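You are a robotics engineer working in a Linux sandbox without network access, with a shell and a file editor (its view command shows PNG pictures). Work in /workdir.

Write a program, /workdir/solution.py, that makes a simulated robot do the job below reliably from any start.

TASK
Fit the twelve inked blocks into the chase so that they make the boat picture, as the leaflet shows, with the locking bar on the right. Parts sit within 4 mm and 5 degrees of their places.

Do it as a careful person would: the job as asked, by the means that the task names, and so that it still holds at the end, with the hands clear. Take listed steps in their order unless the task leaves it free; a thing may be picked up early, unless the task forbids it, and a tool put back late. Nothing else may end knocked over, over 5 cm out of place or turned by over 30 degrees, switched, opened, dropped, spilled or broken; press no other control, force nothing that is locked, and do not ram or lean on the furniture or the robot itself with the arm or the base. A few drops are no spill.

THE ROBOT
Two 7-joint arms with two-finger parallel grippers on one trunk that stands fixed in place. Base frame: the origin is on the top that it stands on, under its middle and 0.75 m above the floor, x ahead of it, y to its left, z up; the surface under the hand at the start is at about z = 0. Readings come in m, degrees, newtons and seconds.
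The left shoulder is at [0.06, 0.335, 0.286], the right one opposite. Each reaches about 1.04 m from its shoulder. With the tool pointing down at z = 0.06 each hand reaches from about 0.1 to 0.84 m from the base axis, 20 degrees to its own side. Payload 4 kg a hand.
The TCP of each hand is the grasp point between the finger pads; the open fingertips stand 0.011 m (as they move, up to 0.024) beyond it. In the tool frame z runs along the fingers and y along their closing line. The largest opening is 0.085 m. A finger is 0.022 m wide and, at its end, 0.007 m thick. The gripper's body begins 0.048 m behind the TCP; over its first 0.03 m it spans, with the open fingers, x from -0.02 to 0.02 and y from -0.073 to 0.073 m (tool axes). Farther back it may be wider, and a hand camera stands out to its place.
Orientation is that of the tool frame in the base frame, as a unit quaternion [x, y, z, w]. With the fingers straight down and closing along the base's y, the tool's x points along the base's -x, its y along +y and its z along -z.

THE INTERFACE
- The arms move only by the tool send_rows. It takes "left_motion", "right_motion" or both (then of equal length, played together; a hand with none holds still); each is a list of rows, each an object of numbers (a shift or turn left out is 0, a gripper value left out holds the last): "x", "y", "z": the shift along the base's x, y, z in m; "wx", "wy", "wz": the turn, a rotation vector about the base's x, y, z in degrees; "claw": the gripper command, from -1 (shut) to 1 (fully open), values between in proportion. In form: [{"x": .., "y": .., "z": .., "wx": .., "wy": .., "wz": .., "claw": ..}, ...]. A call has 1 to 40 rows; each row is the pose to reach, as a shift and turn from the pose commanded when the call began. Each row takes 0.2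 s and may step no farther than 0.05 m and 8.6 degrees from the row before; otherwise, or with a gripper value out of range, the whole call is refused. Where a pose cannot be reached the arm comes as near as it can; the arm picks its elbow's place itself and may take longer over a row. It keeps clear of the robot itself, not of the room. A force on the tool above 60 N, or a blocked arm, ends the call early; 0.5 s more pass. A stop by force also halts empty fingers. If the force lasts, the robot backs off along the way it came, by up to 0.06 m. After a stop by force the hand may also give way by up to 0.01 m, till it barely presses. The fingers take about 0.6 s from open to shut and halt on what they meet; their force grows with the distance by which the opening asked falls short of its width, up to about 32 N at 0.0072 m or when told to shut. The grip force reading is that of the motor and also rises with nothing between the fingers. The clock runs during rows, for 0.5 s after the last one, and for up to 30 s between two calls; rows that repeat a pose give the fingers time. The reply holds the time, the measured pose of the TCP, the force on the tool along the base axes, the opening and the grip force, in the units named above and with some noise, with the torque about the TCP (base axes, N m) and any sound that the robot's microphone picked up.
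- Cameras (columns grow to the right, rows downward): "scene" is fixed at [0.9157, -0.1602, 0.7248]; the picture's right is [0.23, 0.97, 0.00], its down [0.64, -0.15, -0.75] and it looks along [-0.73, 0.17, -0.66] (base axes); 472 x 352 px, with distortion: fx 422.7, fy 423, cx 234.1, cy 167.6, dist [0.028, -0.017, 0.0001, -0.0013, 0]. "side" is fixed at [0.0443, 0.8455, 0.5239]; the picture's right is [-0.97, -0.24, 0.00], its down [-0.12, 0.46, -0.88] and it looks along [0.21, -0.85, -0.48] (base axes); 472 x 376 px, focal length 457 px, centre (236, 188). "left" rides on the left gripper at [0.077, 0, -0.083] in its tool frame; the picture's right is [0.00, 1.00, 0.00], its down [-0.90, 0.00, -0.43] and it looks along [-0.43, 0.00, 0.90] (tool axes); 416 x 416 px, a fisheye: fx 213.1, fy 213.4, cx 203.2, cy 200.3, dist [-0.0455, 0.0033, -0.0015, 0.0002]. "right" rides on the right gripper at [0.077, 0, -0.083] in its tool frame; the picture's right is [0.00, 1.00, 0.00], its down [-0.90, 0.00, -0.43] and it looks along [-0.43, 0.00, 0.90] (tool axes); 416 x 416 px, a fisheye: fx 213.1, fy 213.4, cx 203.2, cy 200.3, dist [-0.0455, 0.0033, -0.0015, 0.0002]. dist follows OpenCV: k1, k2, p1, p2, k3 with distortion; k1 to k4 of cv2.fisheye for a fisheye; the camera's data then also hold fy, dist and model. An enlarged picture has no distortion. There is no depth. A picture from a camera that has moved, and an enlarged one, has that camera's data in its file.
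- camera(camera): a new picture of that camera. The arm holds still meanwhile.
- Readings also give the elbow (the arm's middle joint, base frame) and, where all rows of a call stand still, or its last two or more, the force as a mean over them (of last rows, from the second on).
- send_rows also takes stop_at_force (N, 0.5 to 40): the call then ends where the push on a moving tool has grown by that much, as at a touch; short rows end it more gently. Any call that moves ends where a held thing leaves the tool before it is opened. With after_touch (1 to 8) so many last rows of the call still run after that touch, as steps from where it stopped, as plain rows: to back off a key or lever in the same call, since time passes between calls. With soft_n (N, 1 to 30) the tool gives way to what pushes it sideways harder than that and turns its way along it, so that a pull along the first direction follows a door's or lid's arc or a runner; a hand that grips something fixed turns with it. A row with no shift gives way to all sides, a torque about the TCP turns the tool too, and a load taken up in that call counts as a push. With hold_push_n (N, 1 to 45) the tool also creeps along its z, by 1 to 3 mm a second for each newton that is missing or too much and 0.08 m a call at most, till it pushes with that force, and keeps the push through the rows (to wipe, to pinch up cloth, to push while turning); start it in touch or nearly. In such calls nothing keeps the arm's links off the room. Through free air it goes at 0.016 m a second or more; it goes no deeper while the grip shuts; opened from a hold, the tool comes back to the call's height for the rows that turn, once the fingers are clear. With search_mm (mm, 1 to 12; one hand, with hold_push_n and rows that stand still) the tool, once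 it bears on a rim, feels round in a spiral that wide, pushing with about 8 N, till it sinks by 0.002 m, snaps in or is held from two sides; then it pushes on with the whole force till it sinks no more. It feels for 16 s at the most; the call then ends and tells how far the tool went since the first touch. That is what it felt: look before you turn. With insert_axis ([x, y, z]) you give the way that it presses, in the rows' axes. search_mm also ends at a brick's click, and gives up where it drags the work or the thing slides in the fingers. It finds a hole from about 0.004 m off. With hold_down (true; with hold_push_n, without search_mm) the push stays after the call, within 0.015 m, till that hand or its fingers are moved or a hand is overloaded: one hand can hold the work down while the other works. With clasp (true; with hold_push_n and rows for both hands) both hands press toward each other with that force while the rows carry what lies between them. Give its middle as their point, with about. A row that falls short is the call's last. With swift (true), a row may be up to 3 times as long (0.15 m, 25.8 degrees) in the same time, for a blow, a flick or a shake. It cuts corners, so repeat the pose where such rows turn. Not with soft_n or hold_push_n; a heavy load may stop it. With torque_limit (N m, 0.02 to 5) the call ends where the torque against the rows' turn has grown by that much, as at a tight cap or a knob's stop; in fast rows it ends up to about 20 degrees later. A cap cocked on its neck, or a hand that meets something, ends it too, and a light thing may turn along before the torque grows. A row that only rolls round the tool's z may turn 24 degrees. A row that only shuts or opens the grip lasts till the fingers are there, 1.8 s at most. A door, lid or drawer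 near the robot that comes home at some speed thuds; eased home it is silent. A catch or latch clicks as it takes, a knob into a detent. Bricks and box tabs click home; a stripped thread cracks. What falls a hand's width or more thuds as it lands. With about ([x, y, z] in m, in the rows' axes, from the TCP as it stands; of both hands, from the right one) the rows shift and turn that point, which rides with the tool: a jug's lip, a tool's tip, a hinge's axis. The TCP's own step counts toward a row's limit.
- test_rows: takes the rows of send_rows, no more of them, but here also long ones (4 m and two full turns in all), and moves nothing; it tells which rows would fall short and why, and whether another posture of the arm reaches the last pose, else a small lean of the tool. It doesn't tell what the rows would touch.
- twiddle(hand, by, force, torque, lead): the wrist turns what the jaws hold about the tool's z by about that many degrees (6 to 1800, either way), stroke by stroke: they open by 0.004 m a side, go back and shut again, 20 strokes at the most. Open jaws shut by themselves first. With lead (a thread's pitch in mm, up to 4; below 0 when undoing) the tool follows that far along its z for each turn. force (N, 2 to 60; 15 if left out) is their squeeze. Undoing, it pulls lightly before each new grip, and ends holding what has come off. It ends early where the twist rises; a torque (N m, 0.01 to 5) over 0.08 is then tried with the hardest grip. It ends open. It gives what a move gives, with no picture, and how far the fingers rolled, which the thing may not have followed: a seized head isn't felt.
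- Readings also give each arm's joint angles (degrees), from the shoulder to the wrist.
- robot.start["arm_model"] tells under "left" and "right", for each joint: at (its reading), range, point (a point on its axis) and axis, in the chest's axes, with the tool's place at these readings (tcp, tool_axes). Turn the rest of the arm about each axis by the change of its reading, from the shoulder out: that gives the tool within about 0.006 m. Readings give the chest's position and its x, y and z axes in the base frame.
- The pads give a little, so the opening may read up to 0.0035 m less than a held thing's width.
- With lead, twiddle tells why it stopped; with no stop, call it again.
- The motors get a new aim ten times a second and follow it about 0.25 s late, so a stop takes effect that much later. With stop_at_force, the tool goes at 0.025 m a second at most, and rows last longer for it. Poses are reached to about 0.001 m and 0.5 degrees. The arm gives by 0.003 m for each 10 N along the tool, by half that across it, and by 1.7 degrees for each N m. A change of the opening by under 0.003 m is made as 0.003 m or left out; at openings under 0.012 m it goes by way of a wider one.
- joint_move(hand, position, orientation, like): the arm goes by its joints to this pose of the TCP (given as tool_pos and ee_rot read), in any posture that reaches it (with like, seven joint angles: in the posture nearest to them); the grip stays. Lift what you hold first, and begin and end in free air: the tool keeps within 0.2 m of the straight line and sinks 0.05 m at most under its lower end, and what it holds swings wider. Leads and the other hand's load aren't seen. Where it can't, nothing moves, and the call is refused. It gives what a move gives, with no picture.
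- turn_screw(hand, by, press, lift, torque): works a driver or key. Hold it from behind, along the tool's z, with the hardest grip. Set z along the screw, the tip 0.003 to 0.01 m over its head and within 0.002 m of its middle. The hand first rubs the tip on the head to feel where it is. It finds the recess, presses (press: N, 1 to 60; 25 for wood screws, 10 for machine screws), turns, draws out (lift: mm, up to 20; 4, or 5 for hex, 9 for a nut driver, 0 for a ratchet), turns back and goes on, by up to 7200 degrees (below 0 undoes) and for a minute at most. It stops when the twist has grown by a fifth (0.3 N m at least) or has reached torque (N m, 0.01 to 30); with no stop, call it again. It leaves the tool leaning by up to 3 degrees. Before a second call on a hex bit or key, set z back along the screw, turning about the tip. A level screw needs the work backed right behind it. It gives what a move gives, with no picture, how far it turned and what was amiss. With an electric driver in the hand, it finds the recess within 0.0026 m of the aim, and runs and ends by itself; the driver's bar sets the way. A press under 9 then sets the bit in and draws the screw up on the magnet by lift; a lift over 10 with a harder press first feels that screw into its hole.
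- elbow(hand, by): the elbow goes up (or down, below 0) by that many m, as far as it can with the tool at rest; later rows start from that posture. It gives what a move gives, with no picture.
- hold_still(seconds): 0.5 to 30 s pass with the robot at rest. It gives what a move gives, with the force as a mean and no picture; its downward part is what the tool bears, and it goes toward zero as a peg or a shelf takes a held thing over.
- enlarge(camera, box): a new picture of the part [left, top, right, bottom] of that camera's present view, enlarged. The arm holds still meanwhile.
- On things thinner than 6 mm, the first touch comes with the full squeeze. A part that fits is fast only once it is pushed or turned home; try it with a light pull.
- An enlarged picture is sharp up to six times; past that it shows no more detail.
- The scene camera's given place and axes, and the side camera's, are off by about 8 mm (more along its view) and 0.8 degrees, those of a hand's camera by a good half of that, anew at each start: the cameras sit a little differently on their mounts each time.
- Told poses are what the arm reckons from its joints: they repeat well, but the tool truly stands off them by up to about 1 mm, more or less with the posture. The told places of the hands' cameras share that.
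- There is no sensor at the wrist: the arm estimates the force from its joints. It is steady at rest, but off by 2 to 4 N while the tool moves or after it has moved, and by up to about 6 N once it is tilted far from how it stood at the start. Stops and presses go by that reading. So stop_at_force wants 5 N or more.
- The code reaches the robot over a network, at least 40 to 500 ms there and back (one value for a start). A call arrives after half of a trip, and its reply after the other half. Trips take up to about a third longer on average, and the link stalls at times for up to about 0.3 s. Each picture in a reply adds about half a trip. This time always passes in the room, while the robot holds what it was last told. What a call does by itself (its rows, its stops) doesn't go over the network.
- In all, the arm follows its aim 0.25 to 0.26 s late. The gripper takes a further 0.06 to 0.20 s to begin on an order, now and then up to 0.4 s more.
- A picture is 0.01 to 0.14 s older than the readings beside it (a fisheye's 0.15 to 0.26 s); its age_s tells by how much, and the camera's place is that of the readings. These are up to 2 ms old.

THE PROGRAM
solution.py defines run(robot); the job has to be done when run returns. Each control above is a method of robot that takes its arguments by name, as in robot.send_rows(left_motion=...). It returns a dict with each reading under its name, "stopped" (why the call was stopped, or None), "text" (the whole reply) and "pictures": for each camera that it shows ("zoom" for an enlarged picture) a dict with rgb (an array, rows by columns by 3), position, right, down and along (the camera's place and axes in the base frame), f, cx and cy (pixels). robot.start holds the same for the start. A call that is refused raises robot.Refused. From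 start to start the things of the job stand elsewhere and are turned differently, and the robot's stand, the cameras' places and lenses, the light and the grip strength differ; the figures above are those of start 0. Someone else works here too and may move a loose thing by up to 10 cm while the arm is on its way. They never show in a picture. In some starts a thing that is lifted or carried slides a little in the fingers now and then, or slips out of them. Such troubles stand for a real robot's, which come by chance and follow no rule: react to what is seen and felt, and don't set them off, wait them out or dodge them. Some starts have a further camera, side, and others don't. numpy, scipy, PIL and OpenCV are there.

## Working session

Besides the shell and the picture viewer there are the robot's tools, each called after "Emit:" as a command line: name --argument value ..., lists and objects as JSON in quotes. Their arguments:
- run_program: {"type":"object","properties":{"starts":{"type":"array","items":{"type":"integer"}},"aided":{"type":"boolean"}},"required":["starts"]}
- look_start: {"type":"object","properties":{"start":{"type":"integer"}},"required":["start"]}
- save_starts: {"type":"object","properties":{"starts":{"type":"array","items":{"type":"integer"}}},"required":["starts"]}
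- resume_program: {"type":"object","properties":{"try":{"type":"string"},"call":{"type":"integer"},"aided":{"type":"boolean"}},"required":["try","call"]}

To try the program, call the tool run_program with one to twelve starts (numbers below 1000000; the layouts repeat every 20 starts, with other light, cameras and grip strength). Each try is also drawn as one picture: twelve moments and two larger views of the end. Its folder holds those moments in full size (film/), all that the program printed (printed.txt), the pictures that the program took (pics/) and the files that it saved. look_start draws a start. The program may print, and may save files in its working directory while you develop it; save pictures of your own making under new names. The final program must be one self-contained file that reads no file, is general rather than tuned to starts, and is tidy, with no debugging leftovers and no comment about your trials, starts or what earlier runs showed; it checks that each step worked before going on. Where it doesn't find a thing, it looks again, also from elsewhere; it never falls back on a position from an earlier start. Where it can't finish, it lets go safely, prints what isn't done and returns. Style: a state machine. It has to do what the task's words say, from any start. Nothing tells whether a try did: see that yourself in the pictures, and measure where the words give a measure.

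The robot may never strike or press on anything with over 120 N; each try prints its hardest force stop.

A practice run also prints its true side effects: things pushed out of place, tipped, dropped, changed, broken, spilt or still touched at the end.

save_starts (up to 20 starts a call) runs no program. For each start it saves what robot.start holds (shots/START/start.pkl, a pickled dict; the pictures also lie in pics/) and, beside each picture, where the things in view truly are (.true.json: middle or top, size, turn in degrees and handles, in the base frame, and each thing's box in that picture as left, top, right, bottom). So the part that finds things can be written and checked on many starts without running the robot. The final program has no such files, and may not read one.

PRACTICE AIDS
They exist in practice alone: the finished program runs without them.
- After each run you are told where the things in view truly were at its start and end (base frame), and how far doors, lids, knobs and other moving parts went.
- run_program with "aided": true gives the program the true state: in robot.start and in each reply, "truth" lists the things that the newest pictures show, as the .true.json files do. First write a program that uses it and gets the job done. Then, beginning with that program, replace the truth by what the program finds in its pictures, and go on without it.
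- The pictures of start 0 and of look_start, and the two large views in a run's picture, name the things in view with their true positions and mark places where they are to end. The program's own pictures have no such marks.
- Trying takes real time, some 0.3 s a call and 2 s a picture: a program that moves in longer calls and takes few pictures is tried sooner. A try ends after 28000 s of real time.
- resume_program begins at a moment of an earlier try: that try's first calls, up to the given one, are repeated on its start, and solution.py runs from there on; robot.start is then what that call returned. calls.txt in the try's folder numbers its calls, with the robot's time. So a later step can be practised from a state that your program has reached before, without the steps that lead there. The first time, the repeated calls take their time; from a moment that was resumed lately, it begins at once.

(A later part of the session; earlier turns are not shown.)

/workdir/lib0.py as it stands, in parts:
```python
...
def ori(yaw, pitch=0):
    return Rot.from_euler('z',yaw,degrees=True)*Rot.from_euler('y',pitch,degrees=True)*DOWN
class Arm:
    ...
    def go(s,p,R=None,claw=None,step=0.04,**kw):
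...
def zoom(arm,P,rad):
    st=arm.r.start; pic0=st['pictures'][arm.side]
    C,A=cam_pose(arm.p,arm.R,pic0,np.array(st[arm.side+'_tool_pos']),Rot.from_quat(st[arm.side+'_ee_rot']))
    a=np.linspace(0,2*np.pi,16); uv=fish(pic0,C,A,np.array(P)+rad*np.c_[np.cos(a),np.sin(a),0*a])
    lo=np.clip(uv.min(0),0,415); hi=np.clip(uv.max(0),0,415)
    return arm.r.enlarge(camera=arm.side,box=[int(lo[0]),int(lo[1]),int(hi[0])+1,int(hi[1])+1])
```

View /workdir/v/a.png

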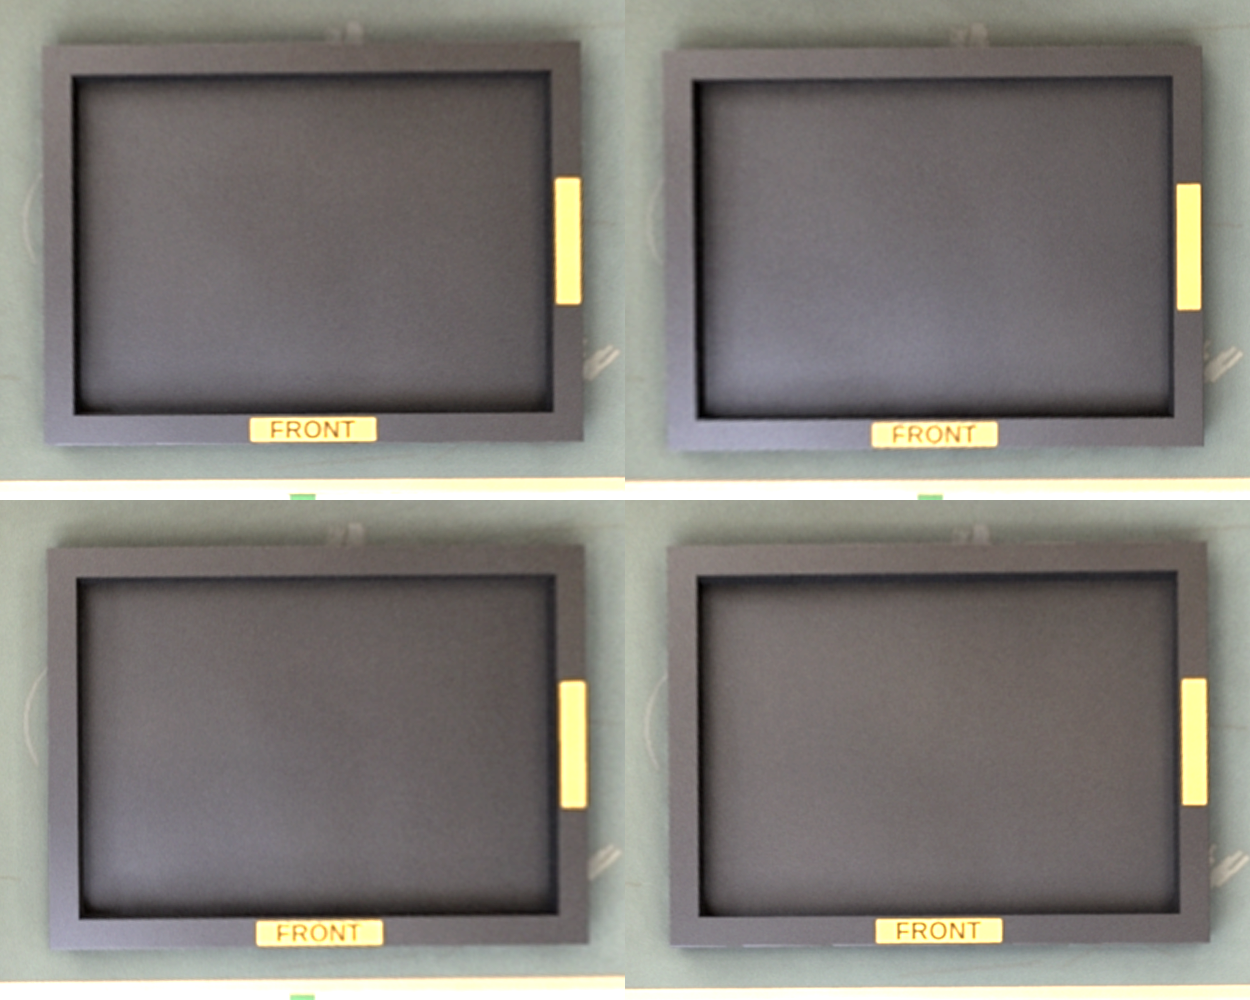

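```bash
cd /workdir; cat > t2.py <<'EOF'
import cv2,numpy as np,pickle,sys
from scipy.spatial.transform import Rotation as Rot
from scipy.optimize import least_squares
from scipy.ndimage import map_coordinates, gaussian_filter1d
st,o=pickle.load(open(sys.argv[1] if len(sys.argv)>1 else 'runs/003_start9/out.pkl','rb'))
T={t['name']:t for t in st['truth']}
def cam(p,d):
    A=np.array([p['right'],p['down'],p['along']]).T
    u,s,vt=np.linalg.svd(A); A=u@vt
    return p['position']+A@d[:3]*1e-3, A@Rot.from_rotvec(d[3:]*np.pi/180).as_matrix()
def proj(p,d,P):
    C,A=cam(p,d); q=(P-C)@A
    return np.c_[p['f']*q[:,0]/q[:,2]+p['cx'],p['f']*q[:,1]/q[:,2]+p['cy']]
def back(p,d,uv,z):
    C,A=cam(p,d); r=np.c_[(uv[:,0]-p['cx'])/p['f'],(uv[:,1]-p['cy'])/p['f'],np.ones(len(uv))]@A.T
    return C+r*((z-C[2])/r[:,2])[:,None]
def edge(img,a,b,w,n=12,m=0.12,gam=1.0):
    t=(b-a)/np.linalg.norm(b-a); nn=np.array([-t[1],t[0]])
    s=np.arange(-w,w+.01,.25); out=[]
    ts=np.linspace(m,1-m,n*6)
    P=a+(b-a)*ts[:,None,None]+s[None,:,None]*nn
    pr=np.stack([map_coordinates(img[...,c],[P[...,1],P[...,0]],order=1) for c in range(3)],-1).reshape(n,6,len(s),3).mean(1)
    g=np.linalg.norm(gaussian_filter1d(pr,3,axis=1,order=1),axis=2)
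    for i in range(n):
        k=np.argmax(g[i,1:-1])+1; y0,y1,y2=g[i,k-1:k+2]
        off=s[k]+.25*np.clip(.5*(y0-y2)/(y0-2*y1+y2-1e-12),-1,1)
        out.append(a+(b-a)*ts[i*6:i*6+6].mean()+off*nn)
    return np.array(out)
def rectp(x0,x1,y0,y1): return np.array([[x0,y0],[x1,y0],[x1,y1],[x0,y1]])
def chase_polys(g):
    return [rectp(-g[0]/2,g[0]/2,-g[1]/2,g[1]/2), rectp(-g[2]/2,g[2]/2,-75.5-g[3]/2+g[6],-75.5+g[3]/2+g[6]), rectp(103.5-g[5]/2+g[7],103.5+g[5]/2+g[7],-g[4]/2,g[4]/2)]
def place(poly,x,y,z,yaw):
    c,s=np.cos(np.radians(yaw)),np.sin(np.radians(yaw))
    return np.c_[x+c*poly[:,0]-s*poly[:,1],y+s*poly[:,0]+c*poly[:,1],z+0*poly[:,0]]*1e-3
def dist(uv,a,b):
    t=(b-a)/np.linalg.norm(b-a); return (uv-a)@np.array([-t[1],t[0]])
cal={}
for side in ('right','left'):
    V=[x[2]['pictures']['zoom'] for x in o if x[0]=='chase' and x[1]==side]
    ch=T['printing chase']['centre']
    x=np.r_[np.zeros(6),ch[0]*1e3,ch[1]*1e3,26,-90,195,139,52,10,52,10,0,0]
    for w,use in ((9,(1,2)),(4,(1,2)),(3,(0,1,2)),(2,(0,1,2)),(2,(0,1,2))):
        obs=[]
        for vi,p in enumerate(V):
            img=p['rgb'].astype('f4')
            for pi,poly in enumerate(chase_polys(x[10:])):
                if pi not in use: continue
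                uv=proj(p,x[:6],place(poly,*x[6:10]))
                for e in range(4):
                    a,b=uv[e],uv[(e+1)%4]
                    if w>5:
                        if e==0:
                            hsv=cv2.cvtColor(p['rgb'],cv2.COLOR_RGB2HSV); m=((hsv[...,0]>16)&(hsv[...,0]<30)&(hsv[...,1]>100)&(hsv[...,2]>120)).astype('u1')
                            n,l,s_,cen=cv2.connectedComponentsWithStats(cv2.morphologyEx(m,cv2.MORPH_CLOSE,np.ones((5,5))))
                            k=1+np.argmin(np.linalg.norm(cen[1:]-uv.mean(0),axis=1)); sh=cen[k]-uv.mean(0)
                        obs.append((vi,pi,e,edge(img,a+sh,b+sh,3,n=3))); continue
                    obs.append((vi,pi,e,edge(img,a,b,w,n=12 if pi==0 else 6 if np.linalg.norm(a-b)>30 else 2,m=.12 if pi==0 else .2)))
        x0=x.copy()
        def res(x):
            U={(vi,pi):proj(p,x[:6],place(poly,*x[6:10])) for vi,p in enumerate(V) for pi,poly in enumerate(chase_polys(x[10:]))}
            r=[dist(q,U[vi,pi][e],U[vi,pi][(e+1)%4]) for vi,pi,e,q in obs]
            return np.r_[np.concatenate(r),(x[10:]-x0[10:])*(10 if w>3 else .01),x[:3]*.05,(x[8]-26)*float(sys.argv[2] if len(sys.argv)>2 else 0)]
        R=least_squares(res,x,loss='soft_l1',f_scale=.5); x=R.x
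    print(side,x.round(2),np.std(R.fun).round(2)); cal[side]=x[:6]
    print('   per view', [np.concatenate([dist(q,*proj(V[vi],x[:6],place(chase_polys(x[10:])[pi],*x[6:10]))[[e,(e+1)%4]]) for vi,pi,e,q in obs if vi==k]).std().round(2) for k in range(len(V))])
for tag,side,r in o:
    if not tag.endswith('block'): continue
    p=r['pictures']['zoom']; d=cal[side]; t=T[tag]; img=p['rgb'].astype('f4')
    c=np.array(t['centre']); c[2]=.034
    lab=cv2.cvtColor(cv2.GaussianBlur(p['rgb'],(0,0),1),cv2.COLOR_RGB2LAB).astype('f4')*[.5,1,1]
    cu=proj(p,d,c[None])[0].astype(int); ref=np.median(lab[cu[1]-40:cu[1]+40,cu[0]-40:cu[0]+40].reshape(-1,3),0)
    m=(np.linalg.norm(lab-ref,axis=2)<(9 if 'cloud' in tag else 14)).astype('u1')
    m=cv2.morphologyEx(m,cv2.MORPH_OPEN,np.ones((3,3))); m=cv2.morphologyEx(m,cv2.MORPH_CLOSE,np.ones((15,15)))
    cs=max(cv2.findContours(m,cv2.RETR_EXTERNAL,cv2.CHAIN_APPROX_NONE)[0],key=cv2.contourArea); h=cv2.convexHull(cs)
    q=cv2.approxPolyN(h,4).reshape(4,2).astype(float)
    for w in (12 if 'jib' in tag else 5,2.5):
        L=[]
        for e in range(4):
            pts=edge(img,q[e],q[(e+1)%4],w); 
            if 'jib' in tag and w>3: pts=np.array([q[e],q[(e+1)%4]])
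            vx,vy,x0,y0=cv2.fitLine(pts.astype('f4'),cv2.DIST_HUBER,0,.01,.01).ravel(); L.append(np.cross([x0,y0,1],[x0+vx,y0+vy,1]))
        q=np.array([np.cross(L[e-1],L[e]) for e in range(4)]); q=q[:,:2]/q[:,2:]
    P=back(p,d,q,.034)[:,:2]*1e3-c[:2]*1e3
    a=np.radians(t['yaw']); P=P@np.array([[np.cos(a),-np.sin(a)],[np.sin(a),np.cos(a)]])
    bot=P[np.argsort(P[:,1])[:2]]; bot=bot[np.argsort(bot[:,0])]; top=P[np.argsort(P[:,1])[2:]]; top=top[np.argsort(top[:,0])]
    a1=np.arctan2(*(bot[1]-bot[0])[::-1]); a2=np.arctan2(*(top[1]-top[0])[::-1]); l1=np.linalg.norm(bot[1]-bot[0]); l2=np.linalg.norm(top[1]-top[0]); a=(a1*l1**2+a2*l2**2)/(l1**2+l2**2)
    P=np.r_[bot,top]@np.array([[np.cos(a),-np.sin(a)],[np.sin(a),np.cos(a)]]); mid=(P.min(0)+P.max(0))/2; P-=mid
    print('%-15s'%tag,'bot %.2f %.2f top %.2f %.2f  H %.2f W %.2f'%(*P[:,0],P[2:,1].mean()-P[:2,1].mean(),np.ptp(P[:,0])),' dyaw %.1f %.1f'%(np.degrees(a1),np.degrees(a2)),'mid',mid.round(1),t['size'])
EOF
python3 t2.py; python3 t2.py runs/003_start9/out.pkl 30 | head -4
```

```text
right [-2.2300e+00  1.8000e+00 -8.1300e+00  5.0000e-02  2.7000e-01  3.2000e-01
  2.7604e+02  1.9730e+01  3.0300e+01 -8.9760e+01  1.9505e+02  1.3875e+02
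  5.0570e+01  9.9100e+00  5.0670e+01  9.6100e+00  2.1000e-01 -3.2000e-01] 0.37
   per view [np.float64(0.35), np.float64(0.42), np.float64(0.43), np.float64(0.31), np.float64(0.29), np.float64(0.39)]
left [-3.8900e+00 -2.8600e+00 -3.2000e+00  1.1000e-01  1.5000e-01  6.1000e-01
  2.7377e+02  1.8670e+01  3.0080e+01 -9.0330e+01  1.9503e+02  1.3856e+02
  5.0150e+01  9.3100e+00  5.0170e+01  9.1300e+00  2.2000e-01 -3.8000e-01] 0.39
   per view [np.float64(0.35), np.float64(0.47), np.float64(0.42), np.float64(0.32), np.float64(0.36), np.float64(0.37)]
hill block      bot -8.48 32.57 top -32.61 32.61  H 48.66 W 65.22  dyaw 0.2 0.2 mid [-1.3  0.9] [0.063, 0.048, 0.022]
hill block      bot -7.79 32.20 top -32.20 32.20  H 49.58 W 64.40  dyaw 0.2 0.3 mid [-3.2  1. ] [0.063, 0.048, 0.022]
topsail block   bot -27.56 27.56 top -8.41 4.41  H 46.41 W 55.11  dyaw 0.4 0.4 mid [-1.2  0.4] [0.053, 0.046, 0.022]
topsail block   bot -27.19 27.19 top -8.00 3.94  H 46.50 W 54.38  dyaw 0.3 -0.1 mid [-3.3  0.2] [0.053, 0.046, 0.022]
headland block  bot -31.50 10.94 top -31.39 31.50  H 48.60 W 62.99  dyaw 0.8 1.0 mid [-1.4  0.4] [0.061, 0.048, 0.022]
headland block  bot -32.42 11.92 top -32.33 32.42  H 48.67 W 64.84  dyaw 0.7 1.0 mid [-2.1 -1. ] [0.061, 0.048, 0.022]
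gull block      bot -3.46 26.89 top -26.89 16.48  H 46.67 W 53.77  dyaw 1.0 0.8 mid [-0.3  0.5] [0.052, 0.046, 0.022]
gull block      bot -3.28 26.65 top -26.65 17.01  H 46.77 W 53.31  dyaw 0.8 0.9 mid [-1.9  0.4] [0.052, 0.046, 0.022]
sea block       bot -26.30 26.30 top -26.27 10.12  H 44.54 W 52.60  dyaw 0.5 0.5 mid [0.5 1.8] [0.051, 0.044, 0.022]
sea block       bot -26.36 26.36 top -26.33 10.14  H 44.56 W 52.71  dyaw 0.4 0.6 mid [0.5 3.8] [0.051, 0.044, 0.022]
dawn sky block  bot -25.70 6.59 top -17.58 25.70  H 46.62 W 51.40  dyaw 1.0 0.5 mid [ 1.7 -0.5] [0.05, 0.046, 0.022]
dawn sky block  bot -25.78 6.51 top -17.61 25.78  H 46.45 W 51.56  dyaw 1.5 0.4 mid [ 3.5 -0. ] [0.05, 0.046, 0.022]
sun block       bot -11.71 9.55 top -7.45 11.71  H 20.41 W 23.42  dyaw 36.7 60.6 mid [ 1.7 -0.7] [0.043, 0.046, 0.022]
sun block       bot -14.27 14.27 top -2.34 11.67  H 20.29 W 28.54  dyaw 0.3 -22.7 mid [-0.6 -0.4] [0.043, 0.046, 0.022]
jib block       bot -21.74 21.73 top -1.55 21.74  H 48.45 W 43.48  dyaw -0.1 -0.1 mid [-0.4 -1.1] [0.045, 0.048, 0.022]
jib block       bot -22.28 22.28 top -2.07 20.84  H 48.55 W 44.56  dyaw -0.1 -0.0 mid [0.4 0.6] [0.045, 0.048, 0.022]
sail block      bot -26.19 26.19 top -26.18 1.95  H 48.48 W 52.39  dyaw -0.3 -0.3 mid [ 0.9 -1. ] [0.051, 0.048, 0.022]
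sail block      bot -26.22 26.28 top -26.28 1.90  H 48.56 W 52.55  dyaw -0.3 -0.3 mid [0.7 0.7] [0.051, 0.048, 0.022]
cloud block     bot -18.95 11.02 top -19.04 19.04  H 46.36 W 38.08  dyaw -0.5 -0.3 mid [-1.6 -1.1] [0.037, 0.046, 0.022]
cloud block     bot -19.29 11.12 top -19.22 19.29  H 46.46 W 38.58  dyaw -0.1 -0.2 mid [-0.1 -1.2] [0.037, 0.046, 0.022]
wake block      bot -31.26 31.26 top -11.08 31.26  H 44.34 W 62.53  dyaw 0.0 0.0 mid [ 1.6 -0.5] [0.061, 0.044, 0.022]
wake block      bot -31.33 31.33 top -11.19 31.07  H 44.35 W 62.65  dyaw 0.0 0.0 mid [1.2 1.3] [0.061, 0.044, 0.022]
hull block      bot -35.58 31.53 top -51.69 51.69  H 44.16 W 103.38  dyaw 0.3 0.1 mid [ 0.1 -0.5] [0.101, 0.044, 0.022]
hull block      bot -35.65 31.54 top -51.76 51.76  H 44.28 W 103.52  dyaw 0.3 0.1 mid [1.5 0. ] [0.101, 0.044, 0.022]
right [-2.2200e+00 -3.0000e-02 -4.2200e+00  6.0000e-02  2.7000e-01  3.3000e-01
  2.7604e+02  1.9720e+01  2.6000e+01 -8.9770e+01  1.9504e+02  1.3874e+02
  5.0570e+01  9.9100e+00  5.0660e+01  9.6100e+00  2.1000e-01 -3.3000e-01] 0.37
   per view [np.float64(0.35), np.float64(0.42), np.float64(0.43), np.float64(0.31), np.float64(0.29), np.float64(0.39)]
```

```bash
cd /workdir; sed -i '1a np.set_printoptions(suppress=True,linewidth=200)' t2.py; python3 t2.py runs/003_start9/out.pkl 30 | grep -v "per view"
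```

```text
right [ -2.22  -0.03  -4.22   0.06   0.27   0.33 276.04  19.72  26.   -89.77 195.04 138.74  50.57   9.91  50.66   9.61   0.21  -0.33] 0.37
left [ -3.97  -4.56   0.39   0.12   0.17   0.58 273.77  18.64  26.   -90.3  195.17 138.62  50.17   9.32  50.19   9.13   0.19  -0.37] 0.39
hill block      bot -8.29 31.83 top -31.87 31.87  H 47.56 W 63.75  dyaw 0.2 0.2 mid [-0.5  0.5] [0.063, 0.048, 0.022]
hill block      bot -7.60 31.43 top -31.43 31.43  H 48.39 W 62.87  dyaw 0.2 0.3 mid [-1.1 -0.3] [0.063, 0.048, 0.022]
topsail block   bot -26.93 26.93 top -8.22 4.31  H 45.36 W 53.87  dyaw 0.3 0.4 mid [-0.7  0.3] [0.053, 0.046, 0.022]
topsail block   bot -26.54 26.54 top -7.81 3.85  H 45.39 W 53.08  dyaw 0.3 -0.1 mid [-1.4 -0.1] [0.053, 0.046, 0.022]
headland block  bot -30.78 10.69 top -30.68 30.78  H 47.50 W 61.57  dyaw 0.8 1.0 mid [-1.   0.5] [0.061, 0.048, 0.022]
headland block  bot -31.65 11.64 top -31.56 31.65  H 47.52 W 63.30  dyaw 0.6 1.0 mid [-0.3 -0.7] [0.061, 0.048, 0.022]
gull block      bot -3.38 26.28 top -26.28 16.11  H 45.61 W 52.56  dyaw 1.0 0.8 mid [-1.1  0.8] [0.052, 0.046, 0.022]
gull block      bot -3.20 26.02 top -26.02 16.61  H 45.66 W 52.04  dyaw 0.8 0.8 mid [-1.4  0.3] [0.052, 0.046, 0.022]
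sea block       bot -25.71 25.71 top -25.68 9.89  H 43.54 W 51.41  dyaw 0.4 0.5 mid [0.4 1.4] [0.051, 0.044, 0.022]
sea block       bot -25.73 25.73 top -25.70 9.90  H 43.49 W 51.45  dyaw 0.4 0.6 mid [-0.1  2. ] [0.051, 0.044, 0.022]
dawn sky block  bot -25.12 6.44 top -17.18 25.12  H 45.56 W 50.24  dyaw 1.0 0.5 mid [ 0.8 -0.5] [0.05, 0.046, 0.022]
dawn sky block  bot -25.16 6.36 top -17.19 25.16  H 45.34 W 50.32  dyaw 1.5 0.4 mid [ 1.  -0.2] [0.05, 0.046, 0.022]
sun block       bot -11.46 9.35 top -7.29 11.46  H 19.97 W 22.91  dyaw 36.7 60.6 mid [ 2.2 -0. ] [0.043, 0.046, 0.022]
sun block       bot -13.94 13.94 top -2.29 11.40  H 19.82 W 27.89  dyaw 0.4 -22.7 mid [-0.7  2. ] [0.043, 0.046, 0.022]
jib block       bot -21.27 21.27 top -1.51 21.27  H 47.40 W 42.54  dyaw -0.1 -0.0 mid [-0.3 -1.5] [0.045, 0.048, 0.022]
jib block       bot -21.77 21.77 top -2.02 20.36  H 47.44 W 43.55  dyaw -0.1 -0.0 mid [ 0.3 -1.3] [0.045, 0.048, 0.022]
sail block      bot -25.63 25.63 top -25.62 1.91  H 47.43 W 51.26  dyaw -0.3 -0.2 mid [ 1.1 -1.4] [0.051, 0.048, 0.022]
sail block      bot -25.62 25.68 top -25.68 1.86  H 47.45 W 51.35  dyaw -0.3 -0.3 mid [ 1.2 -1.1] [0.051, 0.048, 0.022]
cloud block     bot -18.54 10.79 top -18.63 18.63  H 45.36 W 37.26  dyaw -0.5 -0.2 mid [-0.7 -1.1] [0.037, 0.046, 0.022]
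cloud block     bot -18.85 10.87 top -18.78 18.85  H 45.40 W 37.70  dyaw -0.1 -0.2 mid [-0.6 -1.4] [0.037, 0.046, 0.022]
wake block      bot -30.59 30.59 top -10.84 30.59  H 43.38 W 61.18  dyaw 0.1 0.0 mid [ 1.8 -0.9] [0.061, 0.044, 0.022]
wake block      bot -30.61 30.61 top -10.94 30.36  H 43.33 W 61.22  dyaw 0.0 0.0 mid [ 1.9 -0.5] [0.061, 0.044, 0.022]
hull block      bot -34.81 30.85 top -50.58 50.58  H 43.20 W 101.15  dyaw 0.3 0.2 mid [-0.4 -1.3] [0.101, 0.044, 0.022]
hull block      bot -34.83 30.82 top -50.58 50.58  H 43.27 W 101.15  dyaw 0.3 0.2 mid [ 0.1 -1.9] [0.101, 0.044, 0.022]
```

```bash
cd /workdir; cat lib0.py > solution.py; cat >> solution.py <<'EOF'
def run(robot):
    L=Arm(robot,'left'); R=Arm(robot,'right')
    T={t['name']:t for t in robot.start['truth']}
    out=[]
    def rec(tag,arm,o):
        o.pop('truth',None); out.append((tag,arm.side,o))
    def pr(tag,o,A=R):
        s=A.side
        print(tag,'t',o['t'],'stop',o['stopped'],'p',(np.array(o[s+'_tool_pos'])*1e3).round(1),'cmd',(A.p*1e3).round(1),'F',o.get(s+'_mean force',o[s+'_ft_force']),'gap',o[s+'_finger_gap'],o[s+'_grasp_force'],'rot',(Rot.from_quat(o[s+'_ee_rot'])*A.R.inv()).as_rotvec(degrees=True).round(2))
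    def sync(o,A=R): A.p=np.array(o[A.side+'_tool_pos'])
    L.go([0.33,0.4,0.3])
    R.go([0.275,0.02,0.2],ori(-90))
    for gap in (85,60,46,30,14,0):
        o=R.go([0.275,0.02,0.05],claw=gap/42.5-1); o=R.go(R.p); pr('gap%d'%gap,o)
        if gap in (85,46,14): rec('fing%d'%gap,R,zoom(R,R.p-[0,0,.015],0.06))
        o=R.go(R.p-[0,0,.035],stop_at_force=8); pr(' touch',o); sync(o)
        if gap==85: print(o['text'][:300])
        o=R.go(R.p); pr(' rest',o)
        o=R.go(R.p-[0,0,.001]); pr(' -1',o)
        o=R.go(R.p-[0,0,.001]); pr(' -2',o)
    t=T['sea block']; c=np.array(t['centre']); a=np.radians(t['yaw'])
    c=c+(-0.008)*np.array([np.cos(a),np.sin(a),0])
    R.go(R.p+[0,0,0.08]); R.go([c[0],c[1],0.12],ori(t['yaw']),claw=0.6)
    o=R.go([c[0],c[1],0.034-0.006+0.0215]); pr('at',o); rec('pre',R,zoom(R,c+[0,0,.011],0.05))
    o=R.go(R.p,claw=-1); o=R.go(R.p); pr('grip',o); rec('grip',R,zoom(R,c+[0,0,.011],0.05))
    o=R.go(R.p+[0,0,0.04]); pr('lift',o); rec('lift',R,zoom(R,R.p-[0,0,.015],0.05))
    tgt=np.array([0.275-0.069+0.022+0.003,0.02+0.097-0.018-0.003,0])
    o=R.go([tgt[0],tgt[1],R.p[2]],ori(-90)); pr('over',o); rec('over',R,zoom(R,R.p-[0,0,.015],0.05)); rec('overw',R,robot.camera(camera='right'))
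    o=R.go(R.p-[0,0,0.05],stop_at_force=6); pr('down',o); sync(o)
    o=R.go(R.p+[0,0,0.001]); pr('up1',o)
    rec('in',R,zoom(R,R.p-[0,0,.015],0.06))
    for i in range(7):
        o=R.go(R.p-[0.001,0,0]); pr('pushx',o)
    rec('in2',R,zoom(R,R.p-[0,0,.015],0.06))
    o=R.go(R.p+[0.003,0,0]); pr('back',o)
    for i in range(7):
        o=R.go(R.p+[0,0.001,0]); pr('pushy',o)
    rec('in3',R,zoom(R,R.p-[0,0,.015],0.06))
    o=R.go(R.p-[0,0.003,0]); pr('back',o)
    o=R.go(R.p,claw=0.25); o=R.go(R.p); pr('open',o)
    R.go(R.p+[0,0.0,0.06]); rec('after',R,zoom(R,[tgt[0],tgt[1],0.036],0.06))
    pickle.dump((robot.start,out),open('out.pkl','wb'))
EOF
```

```text
(no output)
```

Emit:
run_program --starts '[9]' --aided true

```text
start 9: the program ran to its end; ended at 120 s after 78 calls; force stops 0; side effects: none; picture: runs/004_start9/film.png
truly, at the start (base frame, m): hull block middle [0.399, 0.309, 0.023], turned -54.0 degrees; sea block middle [0.3, -0.309, 0.023], turned -71.0 degrees; wake block middle [0.289, 0.351, 0.023], turned -108.0 degrees; dawn sky block middle [0.429, -0.386, 0.023], turned -2.0 degrees; headland block middle [0.179, -0.197, 0.023], turned 171.0 degrees; jib block middle [0.306, 0.242, 0.023], turned -86.0 degrees; locking bar middle [0.405, 0.02, 0.022], turned 0.0 degrees; sail block middle [0.214, 0.204, 0.023], turned -105.0 degrees; hill block middle [0.403, -0.185, 0.023], turned -147.0 degrees; cloud block middle [0.217, 0.33, 0.023], turned -10.0 degrees; topsail block middle [0.299, -0.17, 0.023], turned -170.0 degrees; sun block middle [0.434, 0.142, 0.023], turned 93.0 degrees; gull block middle [0.185, -0.328, 0.023], turned -160.0 degrees; woodcut leaflet middle [0.592, -0.003, 0.133], turned -91.0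 degrees; woodcut board middle [0.305, 0.02, 0.006], turned -90.0 degrees; printing chase middle [0.275, 0.02, 0.019], turned -90.0 degrees
truly, at the end (base frame, m): hull block middle [0.399, 0.309, 0.023], turned -54.0 degrees; sea block middle [0.227, 0.091, 0.027], turned -90.0 degrees; wake block middle [0.289, 0.351, 0.023], turned -108.0 degrees; dawn sky block middle [0.428, -0.386, 0.023], turned -2.0 degrees; headland block middle [0.179, -0.197, 0.023], turned 171.0 degrees; jib block middle [0.306, 0.242, 0.023], turned -86.0 degrees; locking bar middle [0.405, 0.02, 0.022], turned 0.0 degrees; sail block middle [0.213, 0.204, 0.023], turned -105.0 degrees; hill block middle [0.403, -0.185, 0.023], turned -147.0 degrees; cloud block middle [0.217, 0.33, 0.023], turned -10.0 degrees; topsail block middle [0.299, -0.17, 0.023], turned -170.0 degrees; sun block middle [0.434, 0.142, 0.023], turned 93.0 degrees; gull block middle [0.185, -0.328, 0.023], turned -160.0 degrees; printing chase middle [0.275, 0.02, 0.019], turned -90.0 degrees; woodcut board middle [0.305, 0.02, 0.006], turned -90.0 degrees; napkin middle [0.562, 0.427, 0.018], its own corners [[0.598, 0.461, 0.001], [0.642, 0.378, 0.001], [0.567, 0.5, 0.001], [0.527, 0.52, 0.001]], 22% lying open
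e, as far along as the tool got p [230.8  96.   54.1] cmd [231.   96.   39.5] F [2.0, -0.5, 0.0] gap 0.0437 30.8 rot [0.16 0.   0.16]
up1 t 88.6 stop None p [230.6  95.9  55.1] cmd [230.8  96.   55.1] F [2.09, -0.72, -0.49] gap 0.0437 30.5 rot [0.32 0.   0.16]
pushx t 90.7 stop None p [229.8  95.5  54.9] cmd [229.8  96.   55.1] F [2.54, -1.24, -1.09] gap 0.0437 30.7 rot [0.32 0.   0.16]
pushx t 92.2 stop None p [228.9  95.5  54.8] cmd [228.8  96.   55.1] F [2.67, -1.45, -1.35] gap 0.0437 31.0 rot [0.32 0.   0.16]
pushx t 93.9 stop None p [227.8  95.8  54.6] cmd [227.8  96.   55.1] F [3.13, -1.53, -1.26] gap 0.0437 30.4 rot [ 0.24 -0.08  0.16]
pushx t 95.4 stop None p [227.7  95.7  54.7] cmd [226.8  96.   55.1] F [4.84, -0.78, -1.31] gap 0.0437 30.8 rot [ 0.32 -0.16  0.16]
pushx t 96.9 stop None p [227.6  95.8  54.7] cmd [225.8  96.   55.1] F [6.68, -1.34, -1.37] gap 0.0437 30.7 rot [ 0.32 -0.32  0.32]
pushx t 98.3 stop None p [227.4  95.7  54.8] cmd [224.8  96.   55.1] F [8.11, -0.95, -1.6] gap 0.0437 30.6 rot [ 0.24 -0.41  0.32]
pushx t 99.9 stop None p [227.3  95.6  54.9] cmd [223.8  96.   55.1] F [9.45, -0.56, -1.94] gap 0.0437 30.5 rot [ 0.41 -0.57  0.32]
back t 102.0 stop None p [227.6  95.5  54.9] cmd [226.8  96.   55.1] F [5.25, -0.41, -1.73] gap 0.0437 30.5 rot [ 0.41 -0.24  0.32]
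pushy t 103.6 stop None p [227.5  95.6  54.8] cmd [226.8  97.   55.1] F [5.36, -1.64, -1.19] gap 0.0437 31.0 rot [ 0.24 -0.24  0.32]
pushy t 105.0 stop None p [227.6  97.1  54.8] cmd [226.8  98.   55.1] F [4.4, -1.62, -0.91] gap 0.0437 31.1 rot [ 0.24 -0.08  0.32]
pushy t 106.5 stop None p [227.5  98.6  54.7] cmd [226.8  99.   55.1] F [4.06, -1.33, -0.55] gap 0.0437 30.5 rot [ 0.24 -0.08  0.32]
pushy t 108.1 stop None p [227.4  98.7  54.7] cmd [226.8 100.   55.1] F [4.12, -1.22, -0.58] gap 0.0437 31.0 rot [ 0.24 -0.08  0.32]
pushy t 109.7 stop None p [227.5  99.9  54.5] cmd [226.8 101.   55.1] F [3.91, -2.29, 0.24] gap 0.0437 30.7 rot [ 0.08 -0.08  0.32]
pushy t 111.1 stop None p [227.5  99.9  54.5] cmd [226.8 102.   55.1] F [3.72, -3.72, 0.66] gap 0.0437 31.2 rot [ 0.08 -0.08  0.32]
pushy t 112.6 stop None p [227.5 100.   54.4] cmd [226.8 103.   55.1] F [4.02, -5.23, 1.16] gap 0.0437 31.0 rot [-0.24 -0.08  0.32]
back t 114.6 stop None p [227.4  99.8  54.8] cmd [226.8 100.   55.1] F [4.41, -0.85, -1.63] gap 0.0437 30.1 rot [ 0.32 -0.16  0.32]
open t 117.9 stop None p [226.6  99.3  54.8] cmd [226.8 100.   55.1] F [0.76, -0.17, -1.04] gap 0.0536 0.0 rot [ 0.24 -0.08 -0.  ]
```

```bash
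cd /workdir; head -48 runs/004_start9/printed.txt | cut -c1-260; python3 -c "
import cv2,numpy as np,pickle
st,o=pickle.load(open('runs/004_start9/out.pkl','rb'))
print([t[0] for t in o])
ims=[list(t[2]['pictures'].values())[0]['rgb'][:,:,::-1] for t in o]
cv2.imwrite('v/b.png',np.vstack([np.hstack(ims[r*4:r*4+4]) for r in range(3)]))
"
```

```text
gap85 t 11.0 stop None p [274.9  20.2  50.2] cmd [275.  20.  50.] F [0.65, -0.44, -0.49] gap 0.0851 0.2 rot [0.   0.   0.16]
 touch t 13.8 stop stopped in row 1 (right hand): the force on the tool changed by as much as was asked; the commanded pose now lies on the row's line, as far along as the tool got p [274.9  20.4  27. ] cmd [275.  20.  15.] F [0.0, 0.4, -0.6] gap 0.0851 0.7 ro
t: 13.8
left_tool_pos: [0.3303, 0.4002, 0.2995]
left_ee_rot: [0.0, 1.0, 0.0, 0.0]
left_ft_force: [0.6, -1.1, -0.6]
left_wrist_torque: [0.21, -0.09, -0.04]
left_finger_gap: 0.0851
left_grasp_force: 0.1
left_joint angles: [-98.2, 17.6, -100.7, 109.2, 17.9, 74.9, 172.2]
left_elbow: [0.0301, 0.4479, 0.6
 rest t 15.4 stop None p [275.2  20.4  27. ] cmd [274.9  20.4  27. ] F [0.08, 0.42, -0.3] gap 0.0851 0.1 rot [0.   0.   0.16]
 -1 t 16.9 stop None p [275.2  20.4  26.8] cmd [274.9  20.4  26. ] F [-0.09, -0.02, 1.48] gap 0.0851 0.7 rot [ 0.08 -0.08  0.16]
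 -2 t 18.4 stop None p [275.2  20.5  26.8] cmd [274.9  20.4  25. ] F [-0.38, -0.54, 4.21] gap 0.0851 0.7 rot [ 0.08 -0.08  0.16]
gap60 t 21.4 stop None p [275.3  19.9  49.5] cmd [275.  20.  50.] F [-0.03, -0.37, -2.7] gap 0.0605 0.1 rot [ 0.08 -0.08  0.16]
 touch t 23.4 stop stopped in row 1 (right hand): the force on the tool changed by as much as was asked; the commanded pose now lies on the row's line, as far along as the tool got p [275.4  19.4  34.9] cmd [275.  20.  15.] F [-1.5, -0.8, 0.1] gap 0.0605 0.4 r
 rest t 24.8 stop None p [275.5  19.7  34.9] cmd [275.4  19.4  34.9] F [-1.34, -0.62, 0.06] gap 0.0605 0.4 rot [ 0.08 -0.08  0.16]
 -1 t 26.4 stop None p [275.6  19.8  34.9] cmd [275.4  19.4  33.9] F [-1.46, -0.65, 1.85] gap 0.0605 0.5 rot [ 0.08 -0.08  0.16]
 -2 t 27.9 stop None p [275.7  19.9  34.8] cmd [275.4  19.4  32.9] F [-1.49, -1.08, 4.17] gap 0.0605 0.6 rot [ 0.08 -0.08  0.16]
gap46 t 31.0 stop None p [275.   20.5  49.8] cmd [275.  20.  50.] F [-0.16, -0.73, -1.62] gap 0.0465 0.1 rot [0.   0.   0.16]
 touch t 33.4 stop stopped in row 1 (right hand): the force on the tool changed by as much as was asked; the commanded pose now lies on the row's line, as far along as the tool got p [275.7  20.6  37.6] cmd [275.  20.  15.] F [-0.2, 1.1, 2.5] gap 0.0465 0.1 ro
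 rest t 34.8 stop None p [275.6  20.5  37.6] cmd [275.7  20.6  37.6] F [-0.03, 1.17, 1.54] gap 0.0465 0.0 rot [0.   0.   0.16]
 -1 t 36.3 stop None p [274.9  20.4  37.6] cmd [275.7  20.6  36.6] F [0.78, 1.18, 3.18] gap 0.0465 0.3 rot [ 0.   -0.16  0.16]
 -2 t 37.8 stop None p [275.   20.4  37.5] cmd [275.7  20.6  35.6] F [0.44, 0.5, 5.56] gap 0.0465 0.8 rot [ 0.08 -0.08  0.16]
gap30 t 40.9 stop None p [273.9  20.   49.5] cmd [275.  20.  50.] F [1.05, -0.45, 1.14] gap 0.0304 0.0 rot [ 0.08 -0.08  0.16]
 touch t 42.7 stop stopped in row 1 (right hand): the force on the tool changed by as much as was asked; the commanded pose now lies on the row's line, as far along as the tool got p [274.7  20.   39.7] cmd [275.  20.  15.] F [1.5, 0.4, 2.0] gap 0.0304 0.1 rot
 rest t 44.2 stop None p [274.6  19.9  39.7] cmd [274.7  20.   39.7] F [1.28, 0.18, 1.38] gap 0.0304 0.0 rot [ 0.08 -0.08  0.16]
 -1 t 45.8 stop None p [274.7  20.1  39.6] cmd [274.7  20.   38.7] F [1.2, -0.19, 3.48] gap 0.0304 0.1 rot [ 0.08 -0.08  0.16]
 -2 t 47.3 stop None p [274.5  20.1  39.6] cmd [274.7  20.   37.7] F [2.02, -0.3, 5.57] gap 0.0304 0.0 rot [ 0.08 -0.08  0.16]
gap14 t 50.4 stop None p [274.   19.4  49.7] cmd [275.  20.  50.] F [0.18, 0.4, -2.01] gap 0.014 0.1 rot [ 0.08 -0.08  0.16]
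 touch t 52.8 stop stopped in row 1 (right hand): the force on the tool changed by as much as was asked; the commanded pose now lies on the row's line, as far along as the tool got p [275.   19.7  40.2] cmd [275.  20.  15.] F [-0.2, 0.9, 0.4] gap 0.014 0.1 rot
 rest t 54.2 stop None p [275.   19.8  40.2] cmd [275.   19.7  40.2] F [-0.28, 1.14, -0.47] gap 0.014 0.1 rot [ 0.08 -0.08  0.16]
 -1 t 55.8 stop None p [275.1  19.9  40.2] cmd [275.   19.7  39.2] F [-0.43, 0.79, 2.03] gap 0.014 0.1 rot [ 0.08 -0.08  0.16]
 -2 t 57.2 stop None p [274.9  19.9  40.2] cmd [275.   19.7  38.2] F [0.49, 0.77, 4.0] gap 0.0136 0.0 rot [ 0.08 -0.08  0.16]
gap0 t 60.2 stop None p [274.3  19.8  50. ] cmd [275.  20.  50.] F [1.04, 0.05, -0.55] gap 0.0 25.0 rot [ 0.08 -0.08  0.16]
 touch t 62.0 stop stopped in row 1 (right hand): the force on the tool changed by as much as was asked; the commanded pose now lies on the row's line, as far along as the tool got p [274.8  20.5  39.8] cmd [275.  20.  15.] F [0.2, -1.3, 0.9] gap 0.0 25.1 rot 
 rest t 63.6 stop None p [274.7  20.4  39.8] cmd [274.8  20.5  39.8] F [0.19, -1.42, 1.0] gap 0.0 24.7 rot [ 0.08 -0.08  0.16]
 -1 t 65.0 stop None p [274.5  20.4  39.7] cmd [274.8  20.5  38.8] F [1.41, -0.98, 3.16] gap 0.0 25.0 rot [ 0.08 -0.24  0.16]
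 -2 t 66.6 stop None p [274.5  20.4  39.7] cmd [274.8  20.5  37.8] F [0.26, -1.9, 5.77] gap 0.0 25.4 rot [ 0.08 -0.08  0.16]
at t 73.0 stop None p [ 296.7 -301.3   49.9] cmd [ 297.4 -301.4   49.5] F [0.35, -0.97, -0.65] gap 0.0683 0.0 rot [ 0.    0.   -0.04]
grip t 77.1 stop None p [ 297.1 -301.2   50. ] cmd [ 297.4 -301.4   49.5] F [0.43, -0.9, 4.44] gap 0.0437 30.9 rot [-0.07 -0.09 -0.04]
lift t 79.2 stop None p [ 297.3 -301.3   89.6] cmd [ 297.4 -301.4   89.5] F [-0.49, -1.98, -0.4] gap 0.0437 31.0 rot [-0.07 -0.09 -0.04]
over t 83.2 stop None p [229.9  95.6  89.1] cmd [231.   96.   89.5] F [0.99, 0.08, -0.18] gap 0.0437 30.5 rot [0.32 0.   0.08]
down t 87.1 stop stopped in row 2 (right hand): the force on the tool changed by as much as was asked; the commanded pose now lies on the row's line, as far along as the tool got p [230.8  96.   54.1] cmd [231.   96.   39.5] F [2.0, -0.5, 0.0] gap 0.0437 30.8 
up1 t 88.6 stop None p [230.6  95.9  55.1] cmd [230.8  96.   55.1] F [2.09, -0.72, -0.49] gap 0.0437 30.5 rot [0.32 0.   0.16]
pushx t 90.7 stop None p [229.8  95.5  54.9] cmd [229.8  96.   55.1] F [2.54, -1.24, -1.09] gap 0.0437 30.7 rot [0.32 0.   0.16]
pushx t 92.2 stop None p [228.9  95.5  54.8] cmd [228.8  96.   55.1] F [2.67, -1.45, -1.35] gap 0.0437 31.0 rot [0.32 0.   0.16]
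pushx t 93.9 stop None p [227.8  95.8  54.6] cmd [227.8  96.   55.1] F [3.13, -1.53, -1.26] gap 0.0437 30.4 rot [ 0.24 -0.08  0.16]
['fing85', 'fing46', 'fing14', 'pre', 'grip', 'lift', 'over', 'overw', 'in', 'in2', 'in3', 'after']
```

View /workdir/v/b.png

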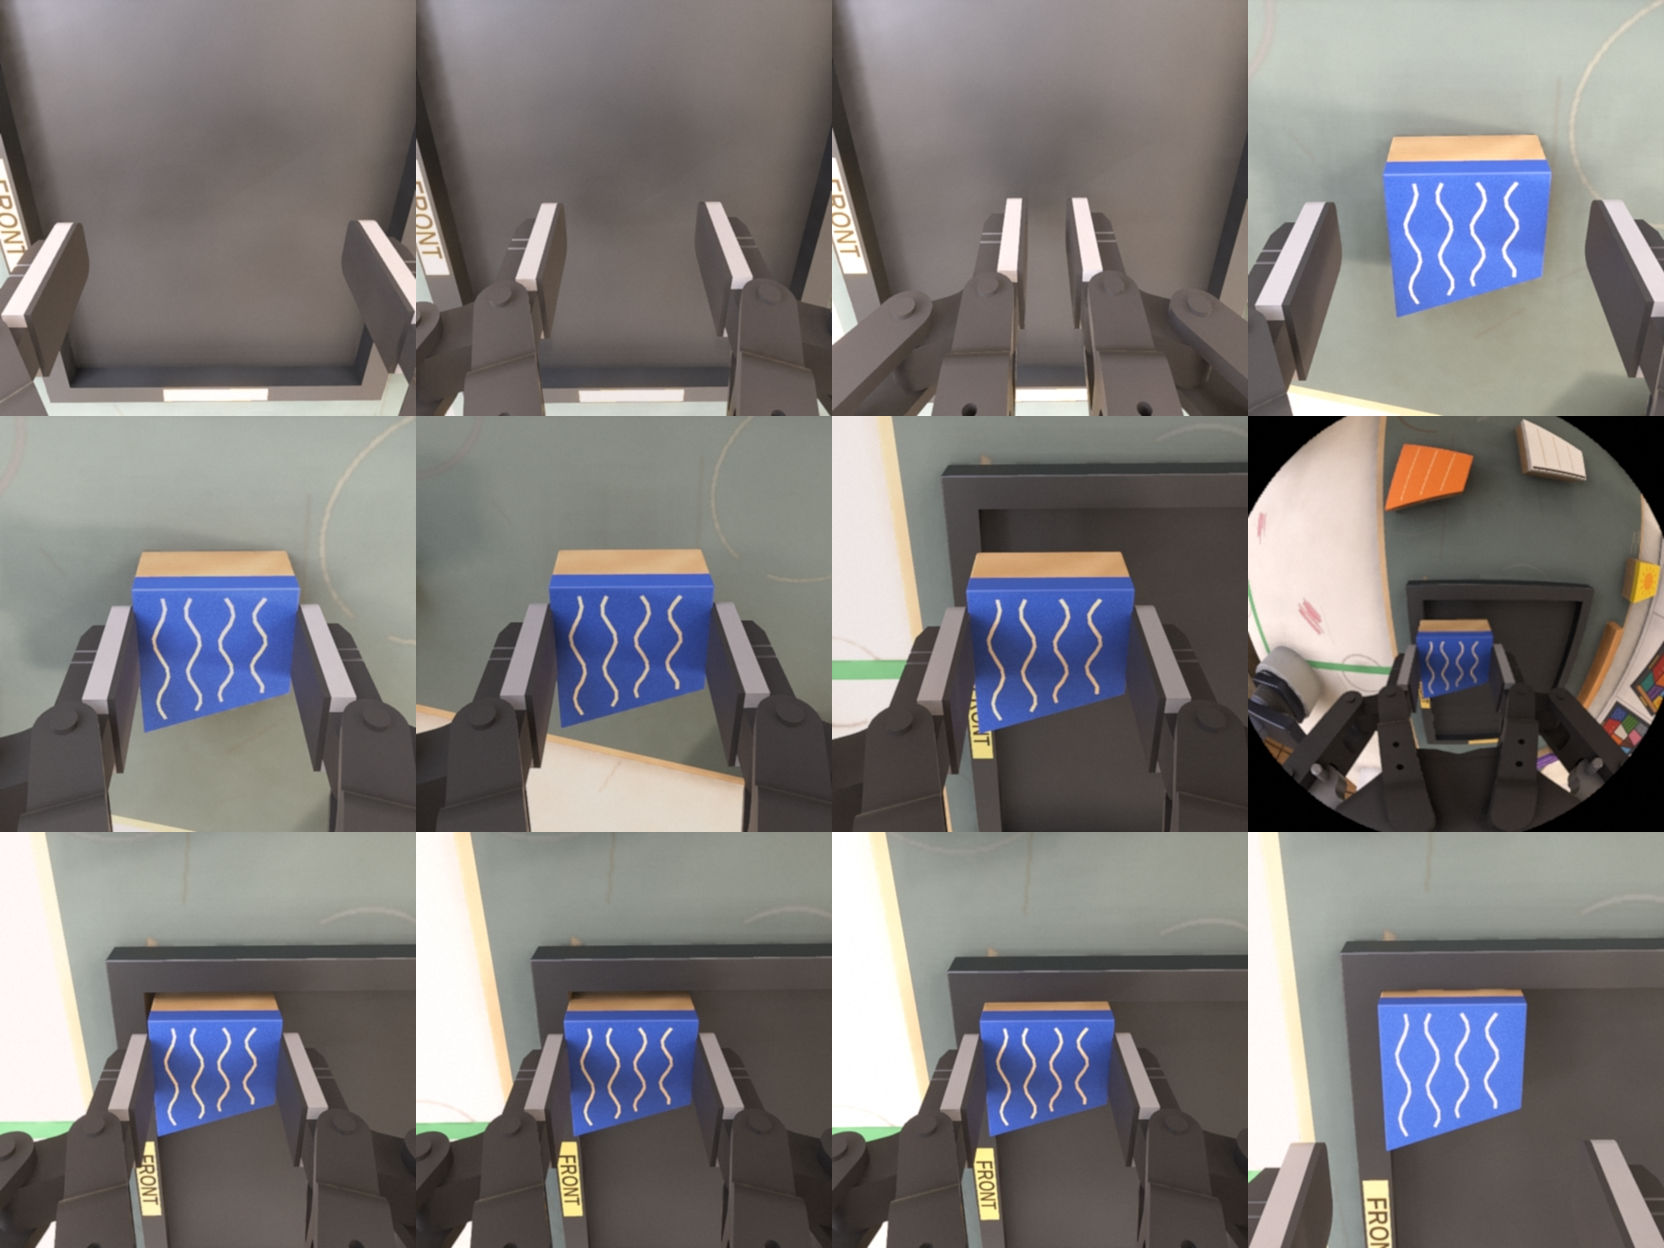

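```bash
cd /workdir; cat lib0.py > solution.py; cat >> solution.py <<'EOF'
import time
def path_rows(A,poses):
    rows=[]
    for p,yaw,tilt in poses:
        R=Rot.from_rotvec(tilt,degrees=True)*ori(yaw)
        w=(R*A.R.inv()).as_rotvec(degrees=True)
        if abs(yaw)>180: 
            n=np.linalg.norm(w); w=w/n*(n-360)
        rows.append(dict(zip(('x','y','z','wx','wy','wz'),map(float,[*(np.array(p)-A.p),*w]))))
    return rows
def run(robot):
    L=Arm(robot,'left'); R=Arm(robot,'right')
    L.go([0.3,0.55,0.35]); R.go([0.33,-0.1,0.15])
    def test(A,poses):
        t=time.time(); o=robot.test_rows(**{A.side+'_motion':path_rows(A,poses)}); 
        print(poses[-1],round(time.time()-t,1),o['text'][:330])
        return o
    Z=[0,0,0]
    o=test(R,[([0.3,-0.3,0.1],0,Z),([0.3,-0.3,0.05],0,Z)]); print({k:v for k,v in o.items()})
    for yaw in (90,120,-240,-280):
        test(R,[([0.33,-0.07,0.1],yaw/2,Z),([0.33,-0.07,0.1],yaw,Z),([0.33,-0.07,0.05],yaw,Z)])
    for p in ([0.217,-0.33],[0.185,-0.33],[0.16,-0.344],[0.123,-0.205],[0.174,-0.466]):
        for yaw in (0,-90):
            for tilt in (0,15,30):
                d=np.array(p)-[0.06,-0.33]; d/=np.linalg.norm(d); w=list((np.array([-d[1],d[0],0])*tilt).round(1))
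                test(R,[([0.3,p[1],0.15],yaw,w),(p+[0.1],yaw,w),(p+[0.045],yaw,w)])
EOF
```

```text
(no output)
```

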